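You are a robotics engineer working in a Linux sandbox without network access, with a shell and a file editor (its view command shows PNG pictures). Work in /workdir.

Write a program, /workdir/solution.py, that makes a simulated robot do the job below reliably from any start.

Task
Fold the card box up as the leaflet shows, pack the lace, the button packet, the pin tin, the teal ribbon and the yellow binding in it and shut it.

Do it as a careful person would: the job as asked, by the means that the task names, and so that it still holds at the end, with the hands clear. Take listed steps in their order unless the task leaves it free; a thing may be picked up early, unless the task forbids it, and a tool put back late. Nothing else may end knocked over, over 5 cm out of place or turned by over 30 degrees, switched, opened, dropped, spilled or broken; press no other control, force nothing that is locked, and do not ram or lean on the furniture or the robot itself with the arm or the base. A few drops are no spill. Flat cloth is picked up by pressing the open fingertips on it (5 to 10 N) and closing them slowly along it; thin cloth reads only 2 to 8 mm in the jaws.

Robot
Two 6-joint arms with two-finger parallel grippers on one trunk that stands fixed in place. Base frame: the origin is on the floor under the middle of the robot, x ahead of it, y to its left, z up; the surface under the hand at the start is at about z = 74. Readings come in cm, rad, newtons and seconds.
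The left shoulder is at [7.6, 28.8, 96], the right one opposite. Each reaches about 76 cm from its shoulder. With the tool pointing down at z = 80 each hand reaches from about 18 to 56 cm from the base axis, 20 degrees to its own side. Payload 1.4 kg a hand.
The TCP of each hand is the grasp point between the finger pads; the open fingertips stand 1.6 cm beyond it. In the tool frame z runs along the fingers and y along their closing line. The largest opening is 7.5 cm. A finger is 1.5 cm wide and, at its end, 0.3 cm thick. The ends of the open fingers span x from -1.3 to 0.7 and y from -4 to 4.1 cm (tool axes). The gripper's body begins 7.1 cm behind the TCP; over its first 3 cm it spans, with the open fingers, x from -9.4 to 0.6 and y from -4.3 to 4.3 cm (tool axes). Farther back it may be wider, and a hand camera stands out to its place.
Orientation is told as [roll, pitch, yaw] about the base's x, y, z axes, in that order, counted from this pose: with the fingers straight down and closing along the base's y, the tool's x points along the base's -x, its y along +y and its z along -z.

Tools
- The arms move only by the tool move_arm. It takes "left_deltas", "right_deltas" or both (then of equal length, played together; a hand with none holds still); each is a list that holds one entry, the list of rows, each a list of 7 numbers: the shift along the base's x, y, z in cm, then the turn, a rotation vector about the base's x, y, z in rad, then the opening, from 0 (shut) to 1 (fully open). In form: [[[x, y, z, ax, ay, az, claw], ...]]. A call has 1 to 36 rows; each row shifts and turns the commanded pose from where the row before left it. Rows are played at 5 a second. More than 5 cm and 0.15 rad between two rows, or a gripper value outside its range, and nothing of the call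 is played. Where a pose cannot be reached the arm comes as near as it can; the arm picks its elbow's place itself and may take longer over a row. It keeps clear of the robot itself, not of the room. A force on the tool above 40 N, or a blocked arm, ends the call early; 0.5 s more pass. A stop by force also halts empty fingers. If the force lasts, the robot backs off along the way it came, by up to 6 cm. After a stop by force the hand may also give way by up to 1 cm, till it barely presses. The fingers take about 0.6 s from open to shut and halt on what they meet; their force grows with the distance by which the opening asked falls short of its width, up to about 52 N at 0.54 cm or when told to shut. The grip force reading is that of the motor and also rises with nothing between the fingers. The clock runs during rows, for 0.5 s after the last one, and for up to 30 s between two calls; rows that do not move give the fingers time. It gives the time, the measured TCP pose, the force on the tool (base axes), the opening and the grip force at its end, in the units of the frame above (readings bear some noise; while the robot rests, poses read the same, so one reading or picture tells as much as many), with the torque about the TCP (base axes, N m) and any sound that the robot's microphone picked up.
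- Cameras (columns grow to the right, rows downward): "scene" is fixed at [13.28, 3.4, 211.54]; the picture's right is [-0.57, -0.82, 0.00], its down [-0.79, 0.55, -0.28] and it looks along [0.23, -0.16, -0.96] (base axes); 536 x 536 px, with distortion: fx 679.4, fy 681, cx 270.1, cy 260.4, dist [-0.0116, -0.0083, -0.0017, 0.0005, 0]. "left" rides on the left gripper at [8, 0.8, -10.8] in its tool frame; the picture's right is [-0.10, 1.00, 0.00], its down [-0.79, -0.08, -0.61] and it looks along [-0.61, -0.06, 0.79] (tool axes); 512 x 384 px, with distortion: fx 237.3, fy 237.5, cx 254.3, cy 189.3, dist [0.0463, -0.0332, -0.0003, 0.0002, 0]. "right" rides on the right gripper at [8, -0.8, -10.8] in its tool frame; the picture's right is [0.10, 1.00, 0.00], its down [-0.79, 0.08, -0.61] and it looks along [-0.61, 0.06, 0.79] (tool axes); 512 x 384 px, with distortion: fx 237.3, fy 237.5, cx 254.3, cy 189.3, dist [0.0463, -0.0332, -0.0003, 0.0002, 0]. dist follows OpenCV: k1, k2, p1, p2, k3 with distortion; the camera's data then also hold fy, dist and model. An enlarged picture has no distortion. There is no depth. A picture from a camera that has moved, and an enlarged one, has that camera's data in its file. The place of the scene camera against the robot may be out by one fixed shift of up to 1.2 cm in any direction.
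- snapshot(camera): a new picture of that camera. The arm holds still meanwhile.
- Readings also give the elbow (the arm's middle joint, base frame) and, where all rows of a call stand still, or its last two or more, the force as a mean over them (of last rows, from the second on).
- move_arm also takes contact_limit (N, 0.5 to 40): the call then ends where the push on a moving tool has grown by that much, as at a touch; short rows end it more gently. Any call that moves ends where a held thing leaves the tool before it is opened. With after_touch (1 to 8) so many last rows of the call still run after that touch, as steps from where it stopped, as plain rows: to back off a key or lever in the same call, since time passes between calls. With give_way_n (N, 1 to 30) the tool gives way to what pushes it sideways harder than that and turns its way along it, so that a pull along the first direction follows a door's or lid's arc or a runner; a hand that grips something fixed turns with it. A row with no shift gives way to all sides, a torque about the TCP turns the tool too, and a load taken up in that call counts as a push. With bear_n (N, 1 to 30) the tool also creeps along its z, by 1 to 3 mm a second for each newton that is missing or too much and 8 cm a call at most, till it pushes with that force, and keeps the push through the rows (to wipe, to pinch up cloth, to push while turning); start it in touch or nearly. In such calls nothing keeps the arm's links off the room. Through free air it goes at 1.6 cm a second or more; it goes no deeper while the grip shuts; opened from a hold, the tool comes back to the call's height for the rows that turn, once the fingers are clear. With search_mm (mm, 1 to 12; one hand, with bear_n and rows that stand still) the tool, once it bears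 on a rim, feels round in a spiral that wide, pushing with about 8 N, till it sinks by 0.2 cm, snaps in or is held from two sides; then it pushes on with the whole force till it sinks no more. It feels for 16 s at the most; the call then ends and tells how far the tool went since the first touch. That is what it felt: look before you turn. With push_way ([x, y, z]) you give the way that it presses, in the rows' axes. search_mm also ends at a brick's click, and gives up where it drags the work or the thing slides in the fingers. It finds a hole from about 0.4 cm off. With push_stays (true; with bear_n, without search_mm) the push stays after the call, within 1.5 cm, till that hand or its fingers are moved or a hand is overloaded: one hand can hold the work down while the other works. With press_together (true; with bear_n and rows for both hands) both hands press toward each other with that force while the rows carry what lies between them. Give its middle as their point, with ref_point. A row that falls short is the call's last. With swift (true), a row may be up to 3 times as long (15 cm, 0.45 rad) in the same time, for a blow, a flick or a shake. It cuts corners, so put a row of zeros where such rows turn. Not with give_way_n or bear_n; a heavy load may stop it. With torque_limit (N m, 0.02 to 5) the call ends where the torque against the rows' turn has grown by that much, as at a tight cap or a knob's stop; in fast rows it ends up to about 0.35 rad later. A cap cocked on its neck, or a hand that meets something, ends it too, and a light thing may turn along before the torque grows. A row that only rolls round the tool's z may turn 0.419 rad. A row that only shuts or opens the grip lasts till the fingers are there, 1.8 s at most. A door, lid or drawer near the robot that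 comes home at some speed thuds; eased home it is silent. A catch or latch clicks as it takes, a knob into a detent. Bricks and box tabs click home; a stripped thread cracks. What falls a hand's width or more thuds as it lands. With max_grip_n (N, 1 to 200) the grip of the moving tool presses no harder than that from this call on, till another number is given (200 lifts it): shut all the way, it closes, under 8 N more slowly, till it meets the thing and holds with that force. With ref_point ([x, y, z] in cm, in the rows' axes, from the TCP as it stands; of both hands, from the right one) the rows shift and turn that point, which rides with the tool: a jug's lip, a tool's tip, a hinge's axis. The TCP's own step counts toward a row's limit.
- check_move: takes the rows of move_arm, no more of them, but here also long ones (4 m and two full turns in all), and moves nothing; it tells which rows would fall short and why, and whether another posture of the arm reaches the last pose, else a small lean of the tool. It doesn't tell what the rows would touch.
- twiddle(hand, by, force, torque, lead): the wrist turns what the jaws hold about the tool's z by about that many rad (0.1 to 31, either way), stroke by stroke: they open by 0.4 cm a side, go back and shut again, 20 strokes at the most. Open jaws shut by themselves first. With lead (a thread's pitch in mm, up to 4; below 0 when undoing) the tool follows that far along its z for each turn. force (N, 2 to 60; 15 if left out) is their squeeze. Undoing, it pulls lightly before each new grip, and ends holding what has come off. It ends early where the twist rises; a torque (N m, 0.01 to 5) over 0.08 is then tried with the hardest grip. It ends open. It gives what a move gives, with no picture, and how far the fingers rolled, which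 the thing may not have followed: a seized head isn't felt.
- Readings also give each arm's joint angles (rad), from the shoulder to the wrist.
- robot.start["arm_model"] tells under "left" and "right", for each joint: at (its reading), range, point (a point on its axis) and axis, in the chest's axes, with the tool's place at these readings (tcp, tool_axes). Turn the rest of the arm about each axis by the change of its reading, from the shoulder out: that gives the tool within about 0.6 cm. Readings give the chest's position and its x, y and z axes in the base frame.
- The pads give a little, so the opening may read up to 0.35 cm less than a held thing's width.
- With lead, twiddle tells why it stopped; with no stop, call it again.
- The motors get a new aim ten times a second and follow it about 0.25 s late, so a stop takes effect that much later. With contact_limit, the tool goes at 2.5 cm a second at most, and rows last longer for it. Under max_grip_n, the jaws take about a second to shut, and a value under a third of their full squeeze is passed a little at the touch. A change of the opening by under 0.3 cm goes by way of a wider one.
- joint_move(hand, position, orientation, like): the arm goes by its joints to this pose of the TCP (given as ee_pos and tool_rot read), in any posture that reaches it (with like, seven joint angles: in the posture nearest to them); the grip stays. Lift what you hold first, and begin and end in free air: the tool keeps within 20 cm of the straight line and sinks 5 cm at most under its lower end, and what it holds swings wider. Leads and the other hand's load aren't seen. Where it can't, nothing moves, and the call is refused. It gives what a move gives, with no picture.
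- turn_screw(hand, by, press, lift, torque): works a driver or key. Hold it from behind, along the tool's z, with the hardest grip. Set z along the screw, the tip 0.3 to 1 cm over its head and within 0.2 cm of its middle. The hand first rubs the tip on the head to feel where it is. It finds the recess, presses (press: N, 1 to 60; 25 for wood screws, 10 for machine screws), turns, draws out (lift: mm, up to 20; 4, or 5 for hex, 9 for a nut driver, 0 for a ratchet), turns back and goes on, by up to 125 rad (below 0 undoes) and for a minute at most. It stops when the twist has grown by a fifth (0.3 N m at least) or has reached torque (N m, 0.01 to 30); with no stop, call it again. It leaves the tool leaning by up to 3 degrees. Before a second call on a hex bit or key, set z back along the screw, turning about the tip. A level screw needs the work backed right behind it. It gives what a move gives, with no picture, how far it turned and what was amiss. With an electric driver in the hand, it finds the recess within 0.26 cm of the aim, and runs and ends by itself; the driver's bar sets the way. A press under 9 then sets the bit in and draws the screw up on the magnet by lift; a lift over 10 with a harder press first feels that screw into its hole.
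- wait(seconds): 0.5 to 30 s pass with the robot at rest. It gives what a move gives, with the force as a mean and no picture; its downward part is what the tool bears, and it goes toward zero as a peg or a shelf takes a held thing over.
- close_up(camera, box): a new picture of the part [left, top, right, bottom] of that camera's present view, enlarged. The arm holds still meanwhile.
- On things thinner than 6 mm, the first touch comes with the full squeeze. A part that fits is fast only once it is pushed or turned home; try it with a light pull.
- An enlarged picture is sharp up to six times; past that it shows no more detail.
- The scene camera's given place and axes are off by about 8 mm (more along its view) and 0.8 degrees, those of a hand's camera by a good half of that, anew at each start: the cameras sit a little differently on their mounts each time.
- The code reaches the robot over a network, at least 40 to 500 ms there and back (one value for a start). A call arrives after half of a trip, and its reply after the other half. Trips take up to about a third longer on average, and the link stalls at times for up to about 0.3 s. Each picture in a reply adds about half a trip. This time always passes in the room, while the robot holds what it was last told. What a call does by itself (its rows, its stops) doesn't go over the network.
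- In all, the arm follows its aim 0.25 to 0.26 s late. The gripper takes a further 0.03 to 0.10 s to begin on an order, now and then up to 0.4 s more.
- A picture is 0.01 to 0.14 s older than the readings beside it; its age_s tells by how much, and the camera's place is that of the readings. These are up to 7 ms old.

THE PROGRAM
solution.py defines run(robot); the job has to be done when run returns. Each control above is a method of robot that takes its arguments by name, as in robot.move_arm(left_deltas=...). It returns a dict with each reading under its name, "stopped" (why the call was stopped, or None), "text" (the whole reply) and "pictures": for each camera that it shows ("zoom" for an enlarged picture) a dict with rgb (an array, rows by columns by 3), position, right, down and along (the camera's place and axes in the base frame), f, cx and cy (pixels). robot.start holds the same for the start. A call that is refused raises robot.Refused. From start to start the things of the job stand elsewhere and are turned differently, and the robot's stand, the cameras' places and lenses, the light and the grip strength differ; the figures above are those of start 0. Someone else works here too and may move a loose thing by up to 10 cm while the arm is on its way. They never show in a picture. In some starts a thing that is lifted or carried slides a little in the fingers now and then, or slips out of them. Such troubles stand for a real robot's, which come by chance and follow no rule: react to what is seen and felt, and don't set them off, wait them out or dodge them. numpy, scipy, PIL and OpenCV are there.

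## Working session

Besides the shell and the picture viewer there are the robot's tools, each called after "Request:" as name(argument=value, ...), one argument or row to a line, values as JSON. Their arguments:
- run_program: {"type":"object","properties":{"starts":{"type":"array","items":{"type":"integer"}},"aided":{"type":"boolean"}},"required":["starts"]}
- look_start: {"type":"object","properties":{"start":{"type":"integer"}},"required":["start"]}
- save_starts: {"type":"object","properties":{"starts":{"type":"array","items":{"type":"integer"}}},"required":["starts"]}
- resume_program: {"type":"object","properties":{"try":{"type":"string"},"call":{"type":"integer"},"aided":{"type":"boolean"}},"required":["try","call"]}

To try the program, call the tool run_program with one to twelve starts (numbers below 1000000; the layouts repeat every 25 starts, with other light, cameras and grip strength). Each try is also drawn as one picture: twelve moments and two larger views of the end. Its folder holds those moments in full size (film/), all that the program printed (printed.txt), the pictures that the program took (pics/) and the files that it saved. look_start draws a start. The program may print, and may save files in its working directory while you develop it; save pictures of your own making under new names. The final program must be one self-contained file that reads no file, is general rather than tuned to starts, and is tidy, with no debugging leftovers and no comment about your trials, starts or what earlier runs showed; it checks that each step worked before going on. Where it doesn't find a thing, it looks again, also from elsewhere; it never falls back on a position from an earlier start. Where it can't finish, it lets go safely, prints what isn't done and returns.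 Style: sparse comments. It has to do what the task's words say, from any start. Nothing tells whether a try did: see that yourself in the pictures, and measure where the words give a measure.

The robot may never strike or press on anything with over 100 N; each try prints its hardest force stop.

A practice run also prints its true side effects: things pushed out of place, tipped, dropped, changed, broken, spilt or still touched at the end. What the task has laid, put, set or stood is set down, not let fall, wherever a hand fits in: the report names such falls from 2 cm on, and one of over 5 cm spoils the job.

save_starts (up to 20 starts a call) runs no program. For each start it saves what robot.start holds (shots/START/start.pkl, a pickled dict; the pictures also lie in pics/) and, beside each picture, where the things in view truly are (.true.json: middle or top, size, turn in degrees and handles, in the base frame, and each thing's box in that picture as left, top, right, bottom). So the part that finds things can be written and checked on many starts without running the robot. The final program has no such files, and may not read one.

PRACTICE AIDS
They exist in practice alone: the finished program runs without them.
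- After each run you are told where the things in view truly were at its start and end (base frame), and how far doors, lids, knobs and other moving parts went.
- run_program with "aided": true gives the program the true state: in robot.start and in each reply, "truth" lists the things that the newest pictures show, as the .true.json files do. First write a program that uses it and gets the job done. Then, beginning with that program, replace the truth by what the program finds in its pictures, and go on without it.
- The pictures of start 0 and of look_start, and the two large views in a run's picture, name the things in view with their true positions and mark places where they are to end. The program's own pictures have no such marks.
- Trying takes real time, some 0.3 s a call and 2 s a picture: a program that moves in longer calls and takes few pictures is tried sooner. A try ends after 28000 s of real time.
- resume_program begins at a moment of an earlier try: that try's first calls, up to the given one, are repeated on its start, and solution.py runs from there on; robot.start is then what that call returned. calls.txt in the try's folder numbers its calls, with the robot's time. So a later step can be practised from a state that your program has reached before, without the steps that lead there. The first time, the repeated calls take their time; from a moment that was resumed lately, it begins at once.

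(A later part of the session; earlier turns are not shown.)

```bash
cd /workdir && cat src/d_fold.py
```

```text
SIDES = ('near wall', 'far wall')
HOLD_FORCE = 24.0
LIFT_GAP, LIFT_ROLL = 3.5, -12.0


class Crease:
    """A crease that lies on the table, seen along it: x runs inward from it, z up. The edge to be lifted lies
    `reach` outside it, or, where that is negative, on the other side."""

    def __init__(self, box, name, along, camera, lean, reach, lead=15):
        point, out, _ = box.crease(name)
        self.out, self.reach = out * np.sign(reach), abs(reach)
        self.axis = np.cross(self.out, Z)
        self.point, self.camera, self.lean, self.lead = point + along * self.axis, camera, lean, lead

    def at(self, x, z):
        return self.point - x * self.out + z * Z

    def axes(self, roll):
        """Fingers closing across the crease; a positive roll lifts the outer one."""
        side = bearing(self.camera * self.axis) - self.camera * np.clip(self.lean / 2, -6, 6)
        return turn(self.axis, roll) @ attitude(side, side, self.lean)

    def tip(self, outer, w):
        R = self.axes(0)
        return lowest(R, outer * np.sign(R[:, 1] @ self.out) * w / 2)

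    def pose(self, outer, x, z, roll, w):
        return Pose.placing(self.tip(outer, w), self.at(x, z), self.axes(roll), w)

    def force(self, a, push, moment):
        """A push along the panel at the angle a, and what it takes to give this moment."""
        return (moment / self.reach * (Z * cos(a) - self.out * sin(a))) - push * (self.out * cos(a) + Z * sin(a))

    def on_edge(self, a, push=0.0, moment=0.0, under=0.0):
        """The outer pad pressed on the edge of the panel at the angle a: pose, fingertip and force."""
        pose = self.pose(1, -self.reach * cos(a), self.reach * sin(a) - 0.15 - under, LIFT_ROLL + 0.7 * max(0, a - 8), OPEN)
        return pose, self.tip(1, OPEN), self.force(a, push, moment)

    def arc(self, a, under=0.0):
        """The outer finger behind the panel at the angle a."""
        r = self.reach - np.interp(a, [25, 45, 75, 110, 140], [0, 0.4, 1.3, 1.4, 0.9])
        r -= max(0, self.reach - 5) * np.interp(a, [0, 60], [0, 0.22])
        x, z = -r * cos(a) - 0.15 * sin(a), max(-0.15 - under, r * sin(a) - np.interp(a, [25, 45, 75], [0.7 + under, 0.7, 0]))
        drop = np.interp(a, [22, 45, 62, 90], [0, 0.7, 0.6, 0]) * (self.reach < 5)
        w = np.interp(a, [20, 60], [OPEN, LIFT_GAP])
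        moment = np.interp(a, [0, 12, 30, 60, 135], [0, 19, 18, 19, 22]) * self.reach / (self.reach - 0.5)
        push = np.interp(a, [25, 35, 45, 60, 80], [38, 32, 24, 13, 0] if self.reach < 5 else [38, 27, 16, 0, 0]) / self.reach
        return (self.pose(1, x + 0.25 * drop, z - drop, np.interp(a, [50, 110, 140, 170], [-self.lead, 0, 0, -10]), w), self.tip(1, w),
                self.force(a, push, moment))

    def pressed(self, a, force):
        pose, tip, _ = self.arc(a)
        return pose, tip, force * (Z * cos(a + 10) - self.out * sin(a + 10))


class Hands:
    """Ways of holding and moving the box, as it was last seen."""

    def __init__(self, place):
        self.place, self.rig, self.box = place, place.rig, place.box

    def pins(self, spots, force=HOLD_FORCE, worth=lambda spot: 0, states=()):
        """Ways for an arm to pin the card down with its shut fingers, clear of the box in these states too: merit and step."""
        def ways(arm):
            for spot in [p for p in spots if p[0] > self.place.edge + 2]:
                home = bearing(arm.foot - spot)
                for camera, (toward, lean) in itertools.product((-70, -35, 0, 35, 70), [(0, 0), *itertools.product((-90, -45, 0, 45), (14, 28))]):
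                    R = attitude(home + arm.sign * camera, home - arm.sign * toward, lean)
                    step = Pose.placing(lowest(R), spot, R), lowest(R), -force * Z
                    if arm.ease(step) > 1 and (room := min(box.clearance(hand_points(step[0])) for box in (self.box, *states))) > 1.3:
                        centres, radii = (a[12:] for a in arm.bulk(step[0]))
                        room = min(room, *(box.clearance(centres, radii=radii) for box in (self.box, *states[-1:])))
                        if room > 0.3:
                            yield worth(spot) + min(room, 3) - lean / 15 - abs(camera) / 100, step
        return ways

    def grips(self, wall, places):
        """Ways for an arm to take a standing wall between its fingers: merit and step."""
        def ways(arm):
            for v, camera, lean in itertools.product(places, (-1, 1), (-24, -12, 0, 12, 24)):
                c = Crease(self.box, wall, 0, camera, lean, 4.8)
                c.point = c.point + self.box.R @ (0, v, 0)
                pose = c.pose(0, 0, 2.4, 0, max(3.5, 1.4 + 9.6 * cos(self.box.angle[wall])))
                if arm.slack(pose) > 1 and self.box.clearance(hand_points(pose), [wall]) > 0.7:
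                    yield -abs(lean) / 25, (pose, 0 * Z, 0 * Z)
        return ways

    def pair(self, works, helps, line=None):
        """The best of the works (merit, arm, key steps, plan), with one of the ways for the other hand to help."""
        best, holds, rated = None, {}, []
        for merit, arm, steps, plan in works:
            slack = min(map(arm.ease, steps))
            if slack > 0.2:
                rated.append((merit + min(4, slack) / 2 - 4 * max(0, 1 - slack), arm, steps, plan))
        for merit, arm, steps, plan in sorted(rated, key=lambda w: -w[0])[:30]:
            holder = self.rig.other(arm)
            if holder not in holds:
                holds[holder] = [(m + min(holder.slack(step[0]), 4) / 2, step[0], holder.sweep([step])) for m, step in helps(holder)]
            swept = arm.sweep(steps)
            for m, pose, bulk in holds[holder]:
                total = merit + m - (0 if line is None else ((pose.p - steps[0][0].p) @ line) ** 2 / 6)
                if (best is None or total > best[0]) and (room := gap(swept, bulk)) > 0.5:
                    total -= max(0, 4 - room) + 2 * max(0, 2.5 - room)
                    if best is None or total > best[0]:
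                        best = total, arm, plan, pose, room
        if best is None:
            raise Trouble('the hands cannot both reach the box')
        log('pair', best[1].name, [x for x in best[2] if not isinstance(x, Arm)] if isinstance(best[2], tuple) and len(best[2]) > 2 else '', 'hold', self.box.local(best[3].p), best[3].R[:, 2], 'room %.1f merit %.1f' % (best[4], best[0]))
        return best[1:4]

    def take(self, arm, grip):
        self.rig.travel(arm, grip.shifted(4 * Z), TABLE + 7)
        self.rig.go(arm, grip, step=2)
        self.rig.settle(arm, grip, 1)
        self.rig.squeeze(arm, 15)
        trace(arm, 0 * Z, 'took')
        arm.holding = True

    def release(self, arm):
        self.rig.send(arm, [arm.order(arm.pose.opened(4))], snap=True, hold=1)
        self.rig.let_up(arm, 5)

    def pin(self, arm, pose, force=HOLD_FORCE, brace=0.0):
        point = lowest(pose.R)
        self.rig.travel(arm, pose.shifted(2 * Z), max(TABLE + 8, self.rig.safe * (arm is self.rig.left)), 0)
        pose = self.rig.touch(arm, pose, point)
        self.rig.send(arm, [arm.pushing(pose, point, -force * Z + k * brace) for k in (0, 1)], step=0.8, swing=0.05)
        trace(arm, point, 'pin')
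        arm.holding = True

    def plan_fold(self, name, reach, lead, places, pins, keys):
        works = []
        for arm, along, camera, lean in itertools.product(self.rig.arms, places, (-1, 1), (-20, -10, 10, 20, 30)):
            c = Crease(self.box, name, along, camera, lean, reach, lead)
            works.append((-abs(lean - 8) / 12, arm, keys(c), (along, camera, lean, reach, lead)))
        return self.pair(works, pins, c.axis)

    def slide(self, goal):
        """Presses a fingertip of each hand on the flat blank and slides it to where the goal lies."""
        rig, box = self.rig, self.box
        shift, swing = goal.origin - box.origin, goal.yaw - box.yaw
        shift, swing = shift * min(1.3, 1 + 2.5 / norm(shift)), swing + np.clip(0.6 * swing, -7, 7)  # the fingers slip a little
        way = [Box(box.origin + t * shift, box.yaw + t * swing) for t in np.linspace(0, 1, int(max(norm(shift) / 2, abs(swing) / 5)) + 2)]
        paths = {}
        for arm, v in ((rig.left, 21), (rig.right, -6)):
            ways = []
            for u, lean in itertools.product((-6, -3, 0, 3, 6), (0, 12, 24)):
                home = bearing(arm.foot - box.at(u, v))
                R = attitude(home, home, lean)
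                poses = [Pose.placing(lowest(R), b.at(u, v, THICK), turn(Z, b.yaw - box.yaw) @ R) for b in way]
                inside = min(poses[0].p[0], poses[-1].p[0]) - self.place.edge
                ease = min(arm.ease((pose, lowest(R), 4 * unit(shift) - 6 * Z)) for pose in (poses[0], poses[-1]))
                ways.append((min(4, inside - 2, ease, 4 * box.clearance(hand_points(poses[0])) - 2) - lean / 20 - abs(u) / 10, poses))
            paths[arm] = max(ways, key=lambda w: w[0])[1]
        for arm, poses in paths.items():
            rig.travel(arm, poses[0].shifted(2 * Z), rig.safe)
            arm.holding = True
            level = rig.touch(arm, poses[0], lowest(poses[0].R)).p - poses[0].p
            paths[arm] = [pose.shifted(level) for pose in poses]
        pull = {arm: 3.5 * (poses[-1].p - poses[0].p) / max(2, norm(poses[-1].p - poses[0].p)) for arm, poses in paths.items()}
        rig.play({arm: [arm.pushing(poses[0], lowest(poses[0].R), -6 * Z)] +
                  [arm.pushing(pose, lowest(pose.R), pull[arm] - 6 * Z) for pose in poses] for arm, poses in paths.items()}, step=1.0, swing=0.06)
        for arm, poses in paths.items():
            log('slid', arm.pose.p - poses[-1].p)
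        rig.play({arm: [arm.pushing(arm.pose, lowest(arm.pose.R), -4 * Z), arm.order(arm.pose.shifted(0.5 * Z)), arm.order(arm.pose.shifted(4 * Z))]
                  for arm in paths}, step=1.0, swing=0.06)
        rig.left.holding = rig.right.holding = False

    def drag(self, goal):
        """Takes the box by a side wall and draws it to where the goal lies."""
        box, arm, options = self.box, self.rig.right, []
        way = [Box(box.origin + t * (goal.origin - box.origin), box.yaw + t * (goal.yaw - box.yaw)) for t in np.linspace(0, 1, 6)]
        for wall in [wall for wall in SIDES if box.angle[wall] > 55]:
            for merit, (grip, _, _) in self.grips(wall, (-2, 0, 2))(arm):
                poses = [Pose(b.at(*box.local(grip.p)), b.R @ box.R.T @ grip.R) for b in way]
                room = min([1.0] + [item.distance(hand_points(grip)) for item in self.place.items.values()])
                options.append((merit + min(3, *map(arm.slack, poses)) + 3 * room, grip, poses))
        if not options:
            raise Trouble('the box is out of reach')
        _, grip, poses = max(options, key=lambda o: o[0])
        self.take(arm, grip)
        self.rig.go(arm, *poses, step=1.5, swing=0.08)
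        self.rig.settle(arm, poses[-1], 1)
        self.release(arm)

    def set_up(self, arm, pose, hold, force=HOLD_FORCE, brace=0.0):
        """Brings the working hand over its place and pins the card with the other."""
        self.rig.travel(arm, pose.shifted(6 * Z), self.rig.safe)
        self.pin(self.rig.other(arm), hold, force, brace)

    def loosen(self, name, spots, walls, to=32, places=(-5, 0, 5)):
        """Pins a flat panel and tips the rest up by a standing wall, so that the panel's edge stays off the table."""
        rig, box = self.rig, self.box
        hinge, out, _ = box.crease(name)
        hinge, out = vec(*hinge[:2], TABLE), heading(bearing(out))

        def tipped(pose, a):
            S = turn(np.cross(Z, out), a)
            return Pose.placing(Z, hinge + S @ (pose.at(Z) - hinge), pose.R), Z, S @ Z * 2.5 * (a > 0)
        works = [(merit, arm, [tipped(grip, a) for a in (0, to / 2, to)], grip) for arm, wall in itertools.product(rig.arms, walls)
                 for merit, (grip, _, _) in self.grips(wall, places)(arm) if (hinge - grip.p) @ out > 11]
        arm, grip, hold = self.pair(works, self.pins([box.at(u, v, THICK) for u, v in spots], 20))
        self.set_up(arm, grip, hold, 20)
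        self.take(arm, grip)
        grip = arm.pose
        rig.send(arm, [arm.pushing(*tipped(grip, a)) for a in np.linspace(0, to, 6)], step=2, swing=0.08)
        trace(arm, 0 * Z, 'tipped')
        rig.go(arm, *[tipped(grip, a)[0] for a in np.linspace(to, 1, 5)], step=2, swing=0.08)
        self.release(arm)
        rig.let_up(rig.other(arm), 7)


class Tray(Hands):
    """Folds up the side walls, their ears and the double front wall."""

    def find_level(self, arm, c, pose, tip, height):
        """Brings the finger down on the table beside the panel, and sets the crease's height by it."""
        start = pose.shifted(1.3 * c.out)
        self.rig.travel(arm, start.shifted(2 * Z), TABLE + height)
        c.point = c.point + Z * (self.rig.touch(arm, start, tip).at(tip)[2] - start.at(tip)[2] + 0.08)
        trace(arm, tip, 'touch')

    def lever(self, arm, c, moment, to, under=0.0, push=8.0):
        """Presses the outer pad on the edge and takes it up till the crease gives; False if the edge slips off."""
        rig, (edge, tip, _) = self.rig, c.on_edge(0, under=under)
        if under:
            rig.travel(arm, edge.shifted(1.3 * c.out + 3 * Z), TABLE + 3)
            rig.go(arm, edge.shifted(1.3 * c.out), step=1.0)
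        else:
            self.find_level(arm, c, edge, tip, 3)
            edge = c.on_edge(0)[0]
        forces = ((0, 0), (push, 0)) if under else ((0, 4), (push, 4), (push + 1, 3), (push + 1, 2), (push, 1.2))
        rig.send(arm, [arm.pushing(edge, tip, -f * c.out - down * Z) for f, down in forces], step=0.8, swing=0.05, hold=1)
        trace(arm, tip, 'slide')
        found = (arm.pose.at(tip) - edge.at(tip)) @ c.out
        held = abs(found) < 2.2
        if held:
            c.point = c.point + found * c.out
        for angles in np.linspace(0, to, 12).reshape(4, 3):
            if held:
                rig.send(arm, [arm.pushing(*c.on_edge(a, push, moment * min(1, a / 15), under)) for a in angles], step=1.0, swing=0.06)
                trace(arm, tip, 'up')
                held = norm(arm.pose.at(tip) - c.on_edge(angles[-1], under=under)[0].at(tip)) < 2.5
        return held

    def bend(self, arm, c, start, to, under=0.0, press=0.0):
        """Gets the outer pad under the panel's edge, pushes it over to the angle, and lets it back gently."""
        rig, (first, tip, _) = self.rig, c.arc(0, under)
        if under:
            rig.travel(arm, first.shifted(1.3 * c.out + 3 * Z), TABLE + 3)
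            rig.go(arm, first.shifted(1.3 * c.out), step=1.0)
        else:
            self.find_level(arm, c, first, tip, 3)
        first = c.arc(0, under)[0]
        if start < 18:
            rig.send(arm, [arm.pushing(first, tip, -f * c.out - (0 if under else 2) * Z) for f in (1, 34 / c.reach)], step=0.8, swing=0.05, hold=1)
            trace(arm, tip, 'slide')
            found = (arm.pose.at(tip) - first.at(tip)) @ c.out + 0.25
            if c.reach < 5 and abs(found) < 1.5:
                c.point = c.point + (max(found, -0.3) if start > 11 else found) * c.out
            rig.send(arm, [arm.pushing(*c.arc(a, under)) for a in (10, 14, 18, 22, 26, 30, 35)], step=1.0, swing=0.06)
        else:
            rig.send(arm, [arm.order(first), arm.order(c.arc(25, under)[0]), arm.pushing(*c.arc(42, under))], step=1.0, swing=0.06)
        trace(arm, tip, 'lifted')
        if not rig.follow(arm, [c.arc(a, under) for a in (42, 50, 60, 72, 87, 103, 120) if a < to - 3] + [c.arc(to)] * 2):
            return rig.let_up(arm, 2)
        if press:
            off = arm.pose.p - c.arc(to)[0].p
            for f in np.linspace(8, press, 4):
                pose, tip, force = c.pressed(135 + 1.3 * (f - 6), f)
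                rig.bear(arm, pose.shifted(off), tip, force)
                trace(arm, tip, 'press')
        rig.go(arm, *[c.arc(a)[0] for a in np.linspace(to - 5, 0.7 * to - 30, 5)], step=1.2)
        rig.let_up(arm, 4)

    def loosen_far_wall(self, under):
        box = self.box
        arm, plan, hold = self.plan_fold('far wall', -23.1, 0, (-4, 0, 4), self.pins([box.at(10.8, v, THICK) for v in (-4, 0, 4)]),
                                         lambda c: [c.on_edge(0, -2), c.on_edge(0, 8), c.on_edge(16, 8, 40), c.on_edge(32, 8, 40)])
        c = Crease(box, 'far wall', *plan)
        self.set_up(arm, c.on_edge(0)[0], hold, brace=4 * c.out)
        held = self.lever(arm, c, 40, 32, under)
        if held:
            self.rig.send(arm, [arm.pushing(*c.on_edge(*step, under)) for step in ((19, 8, 20), (5, 5, 0), (4, -2, 0))], step=1.5, swing=0.08)
        self.rig.let_up(arm, 2)
        self.rig.let_up(self.rig.other(arm), 7)
        return held

    def fold_side(self, name, under=0.0, to=135, press=20):
        box, s = self.box, -1 if name.startswith('near') else 1
        pivot = max(self.place.edge, box.at(-12, 0)[0]) if s > 0 else box.at(9.15, 0)[0]
        pins = self.pins([box.at(s * u, v, THICK) for u in (-6, -4, -2, 0) for v in (-5, 0, 5)], HOLD_FORCE,
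                         lambda spot: min(4.5, abs(spot[0] - pivot)), [box.changed({name: a - box.angle[name]}) for a in (60, 90, 120, 155)])
        arm, plan, hold = self.plan_fold(name, 4.8, 14, (-5, 0, 5), pins, lambda c: [
            (c.arc(0)[0].shifted(1.3 * c.out), Z, 0 * Z), *(c.arc(a) for a in (10, 50, 90, to)), c.pressed(155, press)])
        c = Crease(box, name, *plan)
        self.set_up(arm, c.arc(0)[0], hold, brace=3 * c.out)
        self.bend(arm, c, box.angle[name], to, under, press)

    def ear_pose(self, name, a, arm, skew, lean, stretch):
        """A finger's straight edge, low behind the ear at the angle a, and how far its upper part stands before its end.
        Pushed high up, the ear would lean the wall in and dig into the card below."""
        hinge, out, normal = self.box.crease(name)
        normal = heading(bearing(normal))
        n, home, w = normal * cos(a) - out * sin(a), bearing(arm.foot - hinge), 5.0 * (skew != 0)
        middle = wrap(bearing(normal - out) + skew - home)
        R = attitude(home + np.clip(middle + wrap(bearing(n) - bearing(normal - out)), -108, 108), bearing(-n), lean)
        R = turn(np.cross(Z, heading(home)), stretch * np.interp(abs(a - 25), [12, 45], [0, 1])) @ R
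        side = -np.sign(skew)
        pusher = finger_points(1, [0])[:, 1] * side >= 0
        end, rise = R @ (0, side * w / 2, 1.6), np.interp(a, [45, 80], [0, 1.4])
        low, high = (finger_points(w, [0]) @ R.T)[pusher] - end, finger_section(R, 3.4 - rise, w)[pusher] - end
        touching = np.vstack([low, high])
        weights = np.exp(touching @ n / 0.15)
        at = hinge - normal * np.interp(a, [60, 135], [0, 1.2]) + 3.8 * (out * cos(a) + normal * sin(a)) - n * THICK / 2 - weights @ touching / weights.sum()
        rise = max(rise, -0.3 - (finger_points(w, [0]) @ R.T - end)[:, 2].min())
        return Pose(vec(*at[:2], TABLE + 1.2 + rise) - end, R, w), (high @ n).max() - (low @ n).max()

    def ear_works(self, name, arms, angles):
        works, starting = [], angles[0] < 20
        for plan in itertools.product(arms, (0, -75, 75) if starting else (0,), (0, 5, 12), (0, 15)):
            poses, overhangs = zip(*[self.ear_pose(name, a, *plan) for a in angles])
            if not starting or (max(overhangs[1:3]) < 0.1 and all(self.box.clearance(hand_points(p), [name]) > 0.35 for p in poses[1:])):
                works.append((-plan[2] / 20 - max(overhangs[1:]) - 5 * starting * max(-0.2, *overhangs[1:3]), plan[0], [(p, Z, 0 * Z) for p in poses], plan))
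        return works

    def push_ear(self, name, arm, plan, start, to):
        poses, normal = [self.ear_pose(name, a, *plan)[0] for a in np.linspace(start, to, 10)], self.box.crease(name)[2]
        overhang = 4.6 * max(0, normal[2]) * (start < 20)
        self.rig.travel(arm, poses[0].shifted(-overhang * heading(bearing(normal))), TABLE + 6.5)
        self.rig.go(arm, *poses, step=1.8)
        self.rig.settle(arm, poses[-1], 1)
        trace(arm, vec(0, 0, 1.6), 'ear')
        back = [self.ear_pose(name, a, *plan)[0] for a in np.linspace(to, 0.5 * to, 4)]
        self.rig.go(arm, *back, back[-1].shifted(4 * Z), step=2.0)

    def fold_ear(self, name):
        """A back ear is folded further, since the back wall would jam under one that points outward."""
        rig, box = self.rig, self.box
        start, behind, to = box.angle[name] - 20, *((1, 158) if 'front' in name else (-1, 170))
        pins = self.pins([box.at(u, behind * v, THICK) for u in (-4, 0, 4) for v in (4, 6)], 15)
        if start < 20:
            arm, plan, hold = self.pair(self.ear_works(name, rig.arms, (start, 13, 35, 70, 100)), pins)
            self.set_up(arm, self.ear_pose(name, start, *plan)[0], hold, 15)
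            self.push_ear(name, arm, plan, start, 100)
            rig.let_up(rig.other(arm), 7)
            start = 25
        arm, plan, hold = self.pair(self.ear_works(name, rig.arms, (start, 70, 110, to)), pins)
        self.set_up(arm, self.ear_pose(name, start, *plan)[0], hold, 15)
        self.push_ear(name, arm, plan, start, to)
        rig.let_up(rig.other(arm), 7)

    def back_pins(self, force=HOLD_FORCE):
        return self.pins([self.box.at(u, v, THICK) for u in (-4, -2, 0, 2, 4) for v in (3, 5, 7)], force)

    def stand_wall(self, name):
        """Pushes a side wall upright from outside; the friction in its crease keeps it there."""
        works = []
        for arm, v, camera, lean in itertools.product(self.rig.arms, (-4.5, -2), (-1, 1), (-24, -12, 0, 12, 24)):
            c = Crease(self.box, name, 0, camera, lean, 4.8)
            c.point = c.point + self.box.R @ (0, v, 0)
            poses = [c.pose(1, x, z, -5, 3.5) for x, z in ((-1.6 - 4.8 * max(0.25, cos(self.box.angle[name])), 3.4), (0.1, 3.4), (-0.9, 3.4), (-1.3, 7))]
            if self.box.clearance(hand_points(poses[0]), [name]) > 0.5:
                works.append((-abs(lean) / 30 - v / 5, arm, [(pose, Z, 0 * Z) for pose in poses], (c, poses)))
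        arm, (c, poses), hold = self.pair(works, self.back_pins(15))
        self.set_up(arm, poses[0], hold, 15)
        self.rig.travel(arm, poses[0], TABLE + 6.5)
        self.rig.send(arm, [arm.pushing(poses[1], c.tip(1, 3.5), -3 * c.out)], step=1.0)
        trace(arm, c.tip(1, 3.5), 'stand')
        self.rig.go(arm, *poses[2:], step=2.0)

    def wall(self, name):
        box = self.box
        under = 1.0 * (min(box.at(-13.95, v)[0] for v in (-5, 5)) < self.place.edge - 0.5)
        s, opposite = (-1, 'far wall') if name == 'near wall' else (1, 'near wall')
        if box.angle[name] < 15 and not (under and s < 0):
            if box.angle[opposite] > 55:
                self.loosen(name, [(10.7 * s, v) for v in (-4, 0, 4)], [opposite])
            elif not self.loosen_far_wall(under):
                return
        self.fold_side(name, under * (s < 0))

    def raise_front(self, name):
        box = self.box
        if box.angle[name] < 15:
            self.loosen(name, [(u, -10) for u in (-2, 0, 2)], SIDES, 36)
        arm, plan, hold = self.plan_fold(name, 10, 38, (-1.5, 1.5), self.back_pins(), lambda c: [c.arc(a) for a in (0, 30, 60, 95)])
        c = Crease(box, name, *plan)
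        self.set_up(arm, c.arc(0)[0], hold, brace=2 * c.out)
        self.bend(arm, c, box.angle[name], 95)

    def lock_front(self, name):
        """Rolls the inner wall over the ears, squeezes both walls together, and leans the gripper's body on their top till the tabs click."""
        rig, box, arm = self.rig, self.box, self.rig.right
        c = Crease(box, name, 5.0, 1, 0, 10)

        def inner(x, z, w, roll, inward=0, down=0):
            return c.pose(-1, x, z, roll, w), c.tip(-1, w), -inward * c.out - down * Z
        over = [inner(-8.6, 5.2, 4, -25), inner(-5.5, 6.6, 4, -25), inner(-2.5, 8.4, 4, -18), inner(-0.4, 9.1, 5, -10)]
        roll = [inner(*step) for step in ((1.3, 9.0, 6, -8, 3.8, 2.2), (2.7, 7.9, 6, -8, 2.3, 4), (3.5, 6.3, 6, -8, 0.3, 5), (3.6, 4.8, 6, -8, -0.5, 6), (3.5, 3.3, 6, -4, -1, 7),
                                          (3.2, 2, 5.2, -2, -1, 6), (2.9, 1, 4.5, 0, -2, 4), (2.8, 0.5, 4.2, 0, -4, 2))]
        _, _, hold = self.pair([(0, arm, over[:1] + roll[::2], None)], self.back_pins())
        rolled = box.angle['inner'] > 150 and box.angle[name] > 80
        self.set_up(arm, (roll[4] if rolled else over[0])[0].shifted(3 * Z), hold)
        if rolled:
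            rig.travel(arm, c.pose(0, 0.35, 1.0, 0, 4), TABLE + 9)
        else:
            rig.travel(arm, over[0][0], TABLE + 9)
            rig.go(arm, *[step[0] for step in over[1:]])
            if not rig.follow(arm, roll, limit=16):
                return
        clicks, tip, body = rig.clicks, 1.6 * Z, vec(-9.4, 0, -6.9)
        rig.go(arm, c.pose(0, 0.35, 1.0, 0, 0), hold=4, max_grip_n=200)
        trace(arm, tip, 'squeeze')
        if arm.width < 1.4:
            rig.send(arm, [arm.sent], hold=3, max_grip_n=9)
            held = arm.pose
            leaned = [Pose.placing(tip, vec(*held.at(tip)[:2], TABLE + 1.2), turn(box.R @ Y, lean) @ held.R) for lean in (12, 20, 24)]
            rig.go(arm, *leaned, step=1, swing=0.06)
            for force in (6, 12, 18):
                rig.bear(arm, leaned[-1], body, -force * Z)
                trace(arm, body, 'push %d' % force)
                if rig.clicks >= clicks + 2:
                    break
            rig.go(arm, leaned[-1], step=1.5)
        self.place.tabs += rig.clicks - clicks
        rig.send(arm, [arm.sent.opened(2.6)], hold=2, snap=True)
        rig.let_up(arm, 7)
```

```bash
cd /workdir && cat src/e_lid.py src/f_pack.py src/g_job.py
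```

```text
class Flap:
    """A wing or the flap of the standing lid, taken between the fingers."""

    def __init__(self, box, name, back=0.0):
        _, hinge, out, _ = PANELS[name]
        R, t = box.changed({'back': -back}).frames()['lid']
        self.out, self.normal, self.up = R @ (*out, 0), R @ Z, R @ Y
        self.point = R @ (hinge[0], 28.25 if name == 'flap' else 25.2, 0) + t

    def axes(self, a):
        return self.out * cos(a) + self.normal * sin(a), self.normal * cos(a) - self.out * sin(a)

    def wing(self, a, tilt, w, r=2.9, lift=0.0):
        """From above, the camera on the side of the crease."""
        radial, _ = self.axes(a)
        z, x = -self.up * cos(tilt) - radial * sin(tilt), self.up * sin(tilt) - radial * cos(tilt)
        return Pose.placing(1.6 * Z, self.point + r * radial + lift * self.up, np.c_[x, np.cross(z, x), z], w)

    def flap(self, a, tilt, w, side, along=0.0, r=1.3):
        radial, _ = self.axes(a)
        axis = np.cross(self.up, self.normal)
        z, x = -radial * cos(tilt) - axis * sin(tilt), side * (radial * sin(tilt) - axis * cos(tilt))
        return Pose.placing(1.6 * Z, self.point + r * radial + along * axis, np.c_[x, np.cross(z, x), z], w)


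class Lid(Hands):
    """Raises the back wall with the lid, folds the lid's wings and flap, and shuts the box."""

    def tray_pins(self, states=()):
        return self.pins([self.box.at(u, v, THICK) for u in (-5, -2.5, 0, 3) for v in (-4, -2, 0)], 21, states=states)

    def raise_back(self, name):
        rig, box = self.rig, self.box
        if box.angle[name] < 14:
            self.loosen(name, [(u, 10.9) for u in (-1.5, 0, 1.5)], SIDES, 52, (-5.5, -4.5, -3.5))

        def behind(c, a):
            r, w = np.interp(a, [0, 15, 40, 70, 97, 120], [22.8, 22.3, 20.5, 19.5, 19, 17.5]), np.interp(a, [40, 90], [OPEN, 4])
            return c.pose(1, -r * cos(a), max(0.5, r * sin(a)), np.interp(a, [40, 95, 120], [-50, -35, -30]), w), c.tip(1, w), c.force(a, 0, 25 * (a > 10))
        creases = [Crease(box, name, along, camera, 0, 24.05) for along in (-3, 0, 3) for camera in (-1, 1)]
        arm, c, hold = self.pair([(0, rig.left, [behind(c, a) for a in (0, 40, 70, 90, 106)], c) for c in creases],
                                 self.tray_pins([box.changed({'back': 90 - box.angle['back'], 'lid': 22 - box.angle['lid']})]))
        start = behind(c, 0)[0]
        self.set_up(arm, start.shifted(3.5 * c.out), hold, 21)
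        rig.go(arm, start.shifted(3.5 * c.out), start)
        rig.send(arm, [arm.pushing(*behind(c, a)) for a in (10, 20, 30, 40, 55, 70, 85, 97, 106)], step=1.5, swing=0.08)
        trace(arm, c.tip(1, arm.width), 'raised')
        last = behind(c, 42)[0]
        rig.go(arm, *[behind(c, a)[0] for a in (95, 80, 65, 50)], last, last.shifted(-6 * last.R[:, 2]), step=2.5, swing=0.1)

    def twist(self, start, way, back, away):
        """Holds the tray with the right hand; the left one grips at the start, turns along the way, and lets go at the end of the way back."""
        rig = self.rig
        arm, _, hold = self.pair([(0, rig.left, [(pose, Z, 0 * Z) for pose in (start, *way[1::2])], None)], self.tray_pins())
        self.pin(rig.right, hold, 21)
        rig.travel(arm, start.shifted(away[0]), rig.safe + 1)
        rig.go(arm, start)
        rig.settle(arm, start, 1)
        rig.send(arm, [arm.sent.opened(0)], hold=2, max_grip_n=200)
        trace(arm, 1.6 * Z, 'grip')
        if arm.width > 0.08:
            rig.go(arm, *way, step=1.0, swing=0.11)
            trace(arm, 1.6 * Z, 'twisted')
            rig.go(arm, *back, step=1.2, swing=0.12)
        end = arm.sent
        rig.send(arm, [end.opened(3.5)], snap=True, hold=2)
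        rig.send(arm, [end.opened(3.5).shifted(away[1])])

    def fold_wing(self, name):
        box, arm = self.box, self.rig.left
        flap, rise, far = Flap(box, name), 50 - box.angle['back'] - box.angle['lid'], name == 'far wing'
        rest = box.angle[name]

        def ease(a, tilt):
            return min(4, *(arm.slack(flap.wing(a, tilt, 5, lift=lift)) for lift in (0, 4))) - abs(a - rest) / 10 - abs(tilt - 10) / 30
        first, tilt = max(itertools.product(np.clip(rest + vec(0, 10, 20, 30, 40), 10, 90), (0, 10, 20, 30)), key=lambda k: ease(*k))

        def grip(a, w=0):
            raised = Flap(box, name, -np.interp(a, [first, 100, 150], [0, rise, rise - 8]))
            return raised.wing(a, np.interp(a, [max(40, first), 150], [tilt, 42 if far else 32]), w)
        way = [grip(a) for a in (45, 75, 105, 130, 145, 155, 163, 163 if far else 175) if a > first]
        self.twist(grip(first, 6), way, [grip(a) for a in (140, 110, 85)], (4 * flap.up, 6 * Flap(box, name, -rise).up))

    def fold_flap(self, name):
        box = self.box
        lean, first = box.angle['back'] + box.angle['lid'] - 35, max(0, box.angle[name])

        def grip(a, w=0, r=1.3):
            return Flap(box, name, np.interp(a, [first + 20, 100], [0, lean])).flap(a, -30, w, 1, 0, r)
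        self.twist(grip(first, 6), [grip(a) for a in (25, 50, 75, 100, 110) if a > first], [grip(85), grip(60)],
                   (grip(first, 0, 6).p - grip(first).p, grip(60, 0, 7).p - grip(60).p))

    def shut(self, name):
        """The left hand pushes the lid over while the right one stops the box; then the right one tucks the flap in."""
        rig, box, left, right = self.rig, self.box, self.rig.left, self.rig.right
        wide, start = 7.2, box.angle['back'] + box.angle['lid']

        def push(c, a, s=None, off=0.15):
            s, b = s or np.interp(a, [60, 75, 90, 110, 135], [13.5, 10, 7.5, 6.6, 6.2]), min(a, 90)
            pose = c.pose(-1, -4.8 * cos(b) - s * cos(a) - off * sin(a), 4.8 * sin(b) + s * sin(a) - off * cos(a),
                          np.interp(a, [90, 110, 135, 160], [-55, -50, -48, -38]), wide)
            return pose, c.tip(-1, wide), np.interp(a, [40, 90], [0, 24]) / s * (Z * cos(a) - c.out * sin(a))

        def corner(f, ajar, flap, r=2.9):
            d, top = ajar - flap, vec(16.3 - 12.3 * cos(ajar), 4.95 + 12.3 * sin(ajar))
            across = top - (16.3 - 15.29 * cos(ajar) - r * cos(d) + 0.15 * sin(d), 4.8 + 15.29 * sin(ajar) + r * sin(d) + 0.15 * cos(d))
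            force = np.interp(flap, [55, 110], [0, 13]) / r * (f.out * sin(d) - Z * cos(d)) - 1.5 * Z
            return f.pose(-1, *top, -bearing(across), norm(across)), f.tip(1, norm(across)), force

        def easiest(arm, crease, poses):
            options = [Crease(box, crease, 0, camera, lean, 1) for camera in (-1, 1) for lean in (-20, -10, 0, 10, 20)]
            return max(options, key=lambda c: min(map(arm.slack, poses(c))) - abs(c.lean) / 10)
        c = easiest(left, 'back', lambda c: [push(c, a)[0] for a in (start, 60, 90, 135, 160)])
        f = easiest(right, 'front', lambda f: [f.pose(0, -0.3, 3.3, -45, 0), corner(f, 30, 45)[0], corner(f, 10, 112)[0]])
        log('shut', c.camera, c.lean, f.camera, f.lean, [round(left.slack(push(c, a)[0]), 1) for a in (start, 60, 90, 135, 160)])
        stop, backstop = f.pose(0, -0.5, 3.3, -45, 0), c.pose(1, -0.2, 3.3, -50, wide)
        rig.travel(right, stop.shifted(f.out), TABLE + 8)
        rig.go(right, stop)
        rig.settle(right, stop, 1)
        right.holding = True
        first = push(c, start, 13.5, 2.5)[0]
        rig.travel(left, first.shifted(6 * c.out), rig.safe)
        rig.go(left, first)
        rig.send(left, [left.pushing(*push(c, a)) for a in (start + 5, 60, 75, 90, 105, 115, 125, 135, 145, 152) if a > start], step=1.5, swing=0.08)
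        trace(left, c.tip(-1, wide), 'pushed')
        top = corner(f, 31, 48)[0]
        rig.go(right, f.pose(0, -4, 4, -45, 0), f.pose(0, -5, 14, -35, 0), top.shifted(3 * Z), top, step=2.5)
        rig.go(left, backstop)
        rig.follow(right, [corner(f, 31, 60), corner(f, 31, 85)])
        rig.bear(left, backstop, c.tip(1, wide), -2.5 * c.out)
        rig.follow(right, [corner(f, *step) for step in ((31, 105), (29, 118), (24, 118), (19, 116), (15, 114), (11, 110, 2.4))])
        here = right.pose.opened(right.sent.w)
        rig.play({left: [left.order(backstop.shifted(0.3 * c.out))] * 2, right: [right.order(here), right.order(here.shifted(-4 * here.R[:, 2]))]}, step=1.0)
        trace(right, 1.6 * Z, 'off')
        self.press_lid(f)
        rig.go(left, left.pose.shifted(2 * c.out + 0.5 * Z).opened(wide))

    def press_lid(self, f):
        rig, arm = self.rig, self.rig.right
        flush = f.pose(0, 3.3, 4.95, -5, 0)
        rig.go(arm, arm.pose.opened(0).shifted(3 * Z), flush.shifted(6 * Z), snap=True)
        rig.go(arm, flush, step=0.8)
        for _ in range(3):
            above = (arm.pose.p - flush.p)[2]
            trace(arm, f.tip(0, 0), 'flush')
            if above > 0.12:
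                rig.send(arm, [arm.sent.shifted(-min(above, 0.6) * Z)], step=0.5)
        rig.let_up(arm, 4)


SLOTS = {'teal ribbon': (-5.35, -2.5), 'pin tin': (0, -2.5), 'yellow binding': (5.35, -2.5), 'lace': (-3.4, 3.8), 'button packet': (4.2, 3.8)}


def packed(item, box):
    u, v, _ = box.local(item.points()).T
    return np.abs(u).max() < 8.6 and -7.0 < v.min() and v.max() < 8.3


class Packer(Hands):
    """Moves the items: out of the way, within reach, or into the box."""

    def pinch(self, p, side, lean, w=0.0):
        """The hand with its pads round this point of the table."""
        R = attitude(side, side, lean)
        return Pose(vec(*(p - finger_section(R, 0.7).mean(0))[:2], p[2] + 0.2 - (R @ lowest(R))[2]), R, w)

    def slot(self, name, lean):
        return self.pinch(self.box.at(*SLOTS[name], THICK), self.box.yaw + 180, lean)

    def room(self, pose, name):
        points = np.vstack([hand_points(pose), pose.at((8.1, 0, -11.9)) - 2 * Z])
        return min([self.box.clearance(points)] + [item.distance(points) for item in self.place.items.values() if item.name != name])

    def grasp(self, item, leans, packing=False):
        """The best way to take the item: arm, camera side, lean, the width between the pads and the opening."""
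        options = []
        for arm, lean in itertools.product(self.rig.arms, leans):
            home, reach = bearing(arm.foot - item.p), arm.slack(self.slot(item.name, lean).shifted(8 * Z)) if packing else 9
            turns = np.arange(-90, 91, 22.5) + home - item.yaw if item.round else (0, 180) if item.size[0] > 6.5 else (0, 90, 180, 270)
            for t, spare in itertools.product(turns, (2.4, 1.2)):
                width = item.size[int(t % 180 == 0)]
                pose = self.pinch(item.p, item.yaw + t, lean, min(OPEN, width + spare))
                slack = min(arm.slack(pose), arm.slack(pose.shifted(5 * Z)), reach - 1)
                if slack > 1:
                    merit = min(slack, 3) + 4 * min(self.room(pose, item.name), 0.8) + spare - lean / 8 - width - abs(wrap(item.yaw + t - home)) / 90
                    options.append((merit - max(0, arm.sign * item.p[1]) / 5, arm, item.yaw + t, lean, width, pose.w))
        return max(options, key=lambda o: o[0])[1:] if options else None

    def sight(self, arm, item, over):
        """Looks at the item from the pose over it; None if it isn't there."""
        self.rig.travel(arm, over, self.height(arm.pose.p, over.p, 5))
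        view = self.place.eyes.view(arm.name)
        found = find_item([view], item.name, norm(PLAN - item.p, axis=2) < 14)
        seen(self.place, found, view, item)
        if found:
            self.place.items[item.name] = found
        return found

    def height(self, a, b, margin):
        """How high the fingertips must go to pass over the box between these points."""
        corners, line = self.box.corners(), np.linspace(a, b, 15)
        near = norm(corners[:, None, :2] - line[:, :2], axis=2).min(1) < 10 + margin
        return max([TABLE + 2.3, *corners[near, 2]]) + margin / 2

    def pick(self, item, leans, packing=False):
        """Takes the item and lifts it a little; gives the arm and the lean."""
        rig = self.rig
        for _ in range(3):
            if not (grasp := self.grasp(item, leans, packing)):
                return None
            arm, side, lean, width, w = grasp
            before, item = item, self.sight(arm, item, self.pinch(item.p, side, lean, OPEN).shifted(6.5 * Z))
            if item is None:
                return None
            swing = 0 if item.round else wrap(item.yaw - before.yaw, 180)
            pose = self.pinch(item.p + THICK * Z * (self.box.clearance(item.p, above=0) < 0.3), side + swing, lean, w)
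            if norm(item.p - before.p) < 2 and abs(swing) < 20 and arm.slack(pose) > 0.3:
                rig.go(arm, pose.shifted(3 * Z), step=2.5, snap=True)
                rig.settle(arm, pose.shifted(3 * Z), 1)
                low = rig.touch(arm, pose.shifted(-0.2 * Z), lowest(pose.R), 1.4)
                trace(arm, lowest(pose.R), 'low')
                if low.p[2] < pose.p[2] + 0.8:
                    pose = pose.shifted((low.p[2] + 0.15 - pose.p[2]) * Z)
                    rig.go(arm, pose)
                    rig.squeeze(arm, 18)
                    log('  picked', item.name, '%.2f of %.1f, level %.2f' % (arm.width, width, low.at(lowest(pose.R))[2] - TABLE))
                    if abs(arm.width - width + 0.1) < 0.55 and rig.go(arm, pose.shifted(1.5 * Z).opened(0), step=1.0):
                        return arm, lean
                    rig.go(arm, pose, snap=True, hold=2)
                rig.let_up(arm, 5)
                return None

    def put(self, arm, pose, width):
        """Carries the held item to the pose and sets it down; False if it is lost on the way."""
        rig = self.rig
        height = self.height(arm.pose.p, pose.p, 2)
        if gap(arm.bulk(pose), rig.other(arm).bulk(rig.other(arm).pose)) < 8:
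            rig.park(rig.other(arm))
        over = pose.shifted((1.2 if self.box.clearance(pose.p) > 9.5 else 2.2) * Z)
        way = rig.route(arm, over, height, 2.5)
        if way and rig.go(arm, *way, step=2.8, swing=0.1) and arm.width > width - 0.7:
            rig.settle(arm, over, 1)
            rig.go(arm, pose.shifted(1.0 * Z), step=1.0)
        else:
            log('  lost or stopped', way is None, arm.width)
            pose = None
        if arm.width > width - 0.7:
            here = arm.pose.opened(0)
            pose = pose or here.shifted((TABLE + 0.2 - here.at(lowest(here.R))[2]) * Z)
            rig.go(arm, rig.touch(arm, pose, lowest(pose.R), 1.4))
            trace(arm, lowest(pose.R), 'put')
        rig.send(arm, [arm.sent.opened(max(1.0, arm.width + 0.95))], snap=True, hold=2)
        rig.let_up(arm, 6)

    def free_spot(self, arm, item, lean):
        """The hand's pose at the nearest free place for the item that the work does not need."""
        place, options = self.place, []
        views = [place.eyes.view('scene'), *place.views[1:]]
        bare = sum(cv2.blur(view.plan(view.table * view.free), (15, 15)) for view in views)
        bare = bare / np.maximum(0.5, sum(cv2.blur(view.plan(view.free), (15, 15)) for view in views))
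        for p in PLAN[::4, ::4][(within((max(place.edge + 7, 28), -56), (56, 54)) & (bare > 0.8))[::4, ::4]]:
            there = Item(item.name, p, bearing(arm.foot - p))
            if all(norm(other.p - p) > 9.5 for other in place.items.values() if other.name != item.name) and not in_the_way(there, place, 1.5):
                pose = self.pinch(p, there.yaw, lean)
                ease = min(arm.slack(pose), arm.slack(self.pinch(p, there.yaw, 15)), 4)
                if ease > 1.5:
                    options.append((3 * ease - norm(p - item.p), pose))
        if not options:
            raise Trouble('no free place for the ' + item.name)
        return max(options, key=lambda o: o[0])[1]

    def draw_near(self, item):
        """Presses two fingertips on an item that lies too far off to be gripped, and draws it toward the arm."""
        rig, arm = self.rig, min(self.rig.arms, key=lambda arm: norm(arm.foot - item.p))
        home = bearing(arm.foot - item.p)
        for lean in range(10, 51, 5):
            R = attitude(home, home, lean)
            if arm.slack(Pose.placing(lowest(R), item.p + 1.5 * Z, R)) > 1:
                break
        if item := self.sight(arm, item, Pose.placing(lowest(R), item.p + 7 * Z + 4 * heading(home), R, OPEN)):
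            pose = Pose.placing(lowest(R), item.p + Item.HEIGHT * Z + 0.7 * heading(home), R, 2.0)
            others = [other.p for other in self.place.items.values() if other.name != item.name]
            pulls = [d * heading(home + a) for d in (5, 9, 13) for a in (-40, -20, 0, 20, 40)]

            def merit(pull):
                line = np.linspace(item.p, item.p + pull, 5)[1:]
                room = min([self.box.clearance(line, above=0) - 5] + [norm(line - p, axis=1).min() - 7.5 for p in others])
                return 5 * min(room, 0.5) - max(44, norm((item.p + pull - arm.foot)[:2])) - norm(pull) / 10
            pull = max(pulls, key=merit)
            rig.go(arm, pose.shifted(2.5 * Z), snap=True)
            pose = rig.touch(arm, pose, lowest(R))
            rig.send(arm, [arm.pushing(pose.shifted(t * pull), lowest(R), 1.5 * t * unit(pull) - 4 * Z) for t in np.linspace(0, 1, 6)], step=1.0, swing=0.06)
            rig.let_up(arm, 5)
            self.place.items[item.name] = Item(item.name, item.p + pull, item.yaw)

    def set_aside(self, name):
        item, leans = self.place.items[name], (15, 25, 35, 45)
        if not (grasp := self.grasp(item, leans)):
            return self.draw_near(item)
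        pose = self.free_spot(grasp[0], item, grasp[2])
        if held := self.pick(item, leans[leans.index(grasp[2]):][:1]):
            arm = held[0]
            self.put(arm, pose if arm is grasp[0] else self.pinch(self.place.items[name].p, bearing(arm.pose.R[:, 0]), held[1]), arm.width)

    def move(self, _):
        (self.drag if max(self.box.angle[wall] for wall in SIDES) > 55 else self.slide)(home_of(self.place))

    def pack(self, name):
        item, leans = self.place.items[name], (15, 22, 30)
        if not self.grasp(item, leans, True):
            return self.set_aside(name)
        if held := self.pick(item, leans, True):
            self.put(held[0], self.slot(name, held[1]), held[0].width)


LID_HOME = Box((39, -9), 11)


def home_of(place):
    """Where the box is best worked on; flat, its near wall either overhangs the table's edge or lies well on the table."""
    if place.tabs >= 2:
        return LID_HOME
    if min(place.box.angle[wall] for wall in SIDES) > 55:
        return Box((38, -8), 0)
    return Box((min(38, place.edge + 11.5) if place.edge > 24.5 else max(38.5, place.edge + 16.3), -8), 0)


def in_the_way(item, place, margin=0.0):
    """Whether the item lies where the blank slides or the fingers work."""
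    box, points, goal = place.box, item.points(), home_of(place)
    way = [Box(box.origin + t * (goal.origin - box.origin), box.yaw + t * (goal.yaw - box.yaw)) for t in (0.2, 0.4, 0.6, 0.8)]
    return (min(b.clearance(points, above=0) for b in (goal, LID_HOME)) < 5 + margin or
            min(b.clearance(points, above=0) for b in way) < 0.7 + margin or box.clearance(points, above=0) < 3 * margin - 0.1)


EARS = ('far back ear', 'near back ear', 'near front ear', 'far front ear')
LID = ('back', 'lid')


def let_go(rig):
    """Opens whatever grips the card, and lifts hands that are still down."""
    for arm in sorted(rig.arms, key=lambda arm: arm.holding):
        if arm.sent.w < 0.1 < arm.width:
            rig.send(arm, [arm.order(arm.pose.opened(arm.width + 2))], snap=True, hold=2)
    for arm in 2 * sorted(rig.arms, key=lambda arm: arm.holding):
        low = TABLE + 7 - arm.pose.at(finger_points(arm.width))[:, 2].min()
        if arm.holding or low > 1 or norm(arm.sent.p - arm.reading.p) > 1.5:
            rig.let_up(arm, max(2, low))


def prepare(place):
    """Finds everything, clears the working area, slides the blank into it, and calibrates the arms there."""
    rig, slides, waiting = place.rig, 0, list(place.rig.arms)
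    place.find_blank(True)
    place.find_items(SLOTS)
    if any(in_the_way(item, place) for item in place.items.values()):
        for arm in rig.arms:
            x, y = min(42, place.box.origin[0]), place.box.origin[1] + 6 - 10 * arm.sign
            place.calibrate(arm, [(x, y, camera, 0, 15, False) for camera in (65, -65)])
        place.pictures()
        place.find_items(SLOTS)
    mark('found', place)
    for _ in range(24):
        goal, crowding = home_of(place), [name for name, item in place.items.items() if in_the_way(item, place)]
        try:
            if crowding:
                Packer(place).set_aside(crowding[0])
                place.look()
                mark('cleared ' + crowding[0], place)
            elif max(norm(place.box.origin - goal.origin) / 1.2, abs(place.box.yaw) / 3.5) > (1 if slides < 4 else 2.2):
                slides += 1
                Hands(place).slide(goal)
                place.box = goal
                place.find_blank()
                mark('slid', place)
            elif waiting:
                arm, slides = waiting[0], 4
                stances = (((2, -4), 0, 0, 0, True), ((-2, 4), 85, 0, 12, False), ((5, 0), -85, 0, 15, True),
                           ((0, 12 - 14 * arm.sign), -45, -80, 35, False), ((4, 9 - 12 * arm.sign), 30, 70, 25, True))
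                if place.calibrate(arm, [(*place.box.at(*spot)[:2], *rest) for spot, *rest in stances]):
                    waiting.remove(arm)
            else:
                place.look()
                return mark('calibrated', place)
        except Trouble as trouble:
            log('TROUBLE', trouble)
            let_go(rig)
            place.find_blank(True)
        place.find_items(SLOTS)
    raise Trouble('the blank cannot be brought into place')


def next_step(place, tries):
    """The first step that is not yet done: its method, its subject, the angles it should leave, and other panels it may move."""
    box, a, tray, lid = place.box, place.box.angle, Tray(place), Lid(place)
    locked = place.tabs >= 2 and a['front'] > 75
    if not locked:
        for wall in SIDES if a['near wall'] > 15 > a['far wall'] else SIDES[::-1]:
            ears = [ear for ear in EARS if ear[0] == wall[0]]
            if a[wall] < 55 and max(a[ear] for ear in ears) < 50:
                return tray.wall, wall, {wall: 84}, ears
        for wall in SIDES:
            if a[wall] < ((86, 80, 74, -99) if a['front'] > 28 else (70, 62, -99, -99))[tries['stand_wall', wall]] and a['inner'] < 50:
                return tray.stand_wall, wall, {wall: 85}, []
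        for ear in EARS:
            if a[ear] < 68:
                return tray.fold_ear, ear, {ear: 84}, []
        if a['front'] < 28:
            return tray.raise_front, 'front', {'front': 45}, []
        return tray.lock_front, 'front', {'front': 90, 'inner': 180}, []
    if a['back'] + a['lid'] > 172:
        return None
    if a['back'] < 22:
        for ear in EARS[:2]:
            if a[ear] < (85, 78, -99)[tries['fold_ear', ear]]:
                return tray.fold_ear, ear, {ear: 88}, []
        return lid.raise_back, 'back', {'back': 39, 'lid': 8}, []
    for wing in ('near wing', 'far wing'):
        if a[wing] < 72:
            return lid.fold_wing, wing, {wing: 84}, LID
    if a['flap'] < 36:
        return lid.fold_flap, 'flap', {'flap': 55}, LID
    place.find_items(SLOTS)
    for name in SLOTS:
        if name not in place.items:
            raise Trouble('the %s is not found' % name)
        if not packed(place.items[name], box):
            return Packer(place).pack, name, {}, []
    return lid.shut, 'lid', {'back': 89, 'lid': 91, 'flap': 85, 'near wing': 88, 'far wing': 88, 'near back ear': 90, 'far back ear': 90}, []


def work(place):
    counts, stuck = collections.defaultdict(collections.Counter), False
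    while step := next_step(place, tries := counts[sum(a > 28 for a in place.box.angle.values())]):
        method, subject, expected, loose = step
        box, goal = place.box, home_of(place)
        off = max(norm(box.origin - goal.origin) / 2.5, abs(box.yaw - goal.yaw) / 5.5)
        if off > (0.3 if stuck else 1) and box.angle['lid'] < 70 and tries['move', 'box'] < 4:
            method, subject, expected, loose = Packer(place).move, 'box', {}, []
        key, stuck = (method.__name__, subject), False
        tries[key] += 1
        if tries[key] > (7 if subject in SLOTS else DEV.get('tries', 4)) and subject != 'box':
            raise Trouble('%s %s does not succeed' % key)
        DEV['watch'] = [*expected, *loose]
        try:
            method(subject)
            if subject == 'box':
                place.box = Box(goal.origin, goal.yaw, box.angle)
        except Trouble as trouble:
            log('TROUBLE', trouble)
            expected, loose, stuck = {}, [*expected, *loose], True
        let_go(place.rig)
        place.look(expected, loose)
        mark('%s %s' % key, place)


def run(robot):
    place = start_place(robot)
    try:
        if not DEV.get('base'):
            prepare(place)
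        work(place)
        log('DONE')
    except Trouble as trouble:
        log('GIVEN UP', trouble)
        let_go(place.rig)
        print('Not done:', trouble)
```

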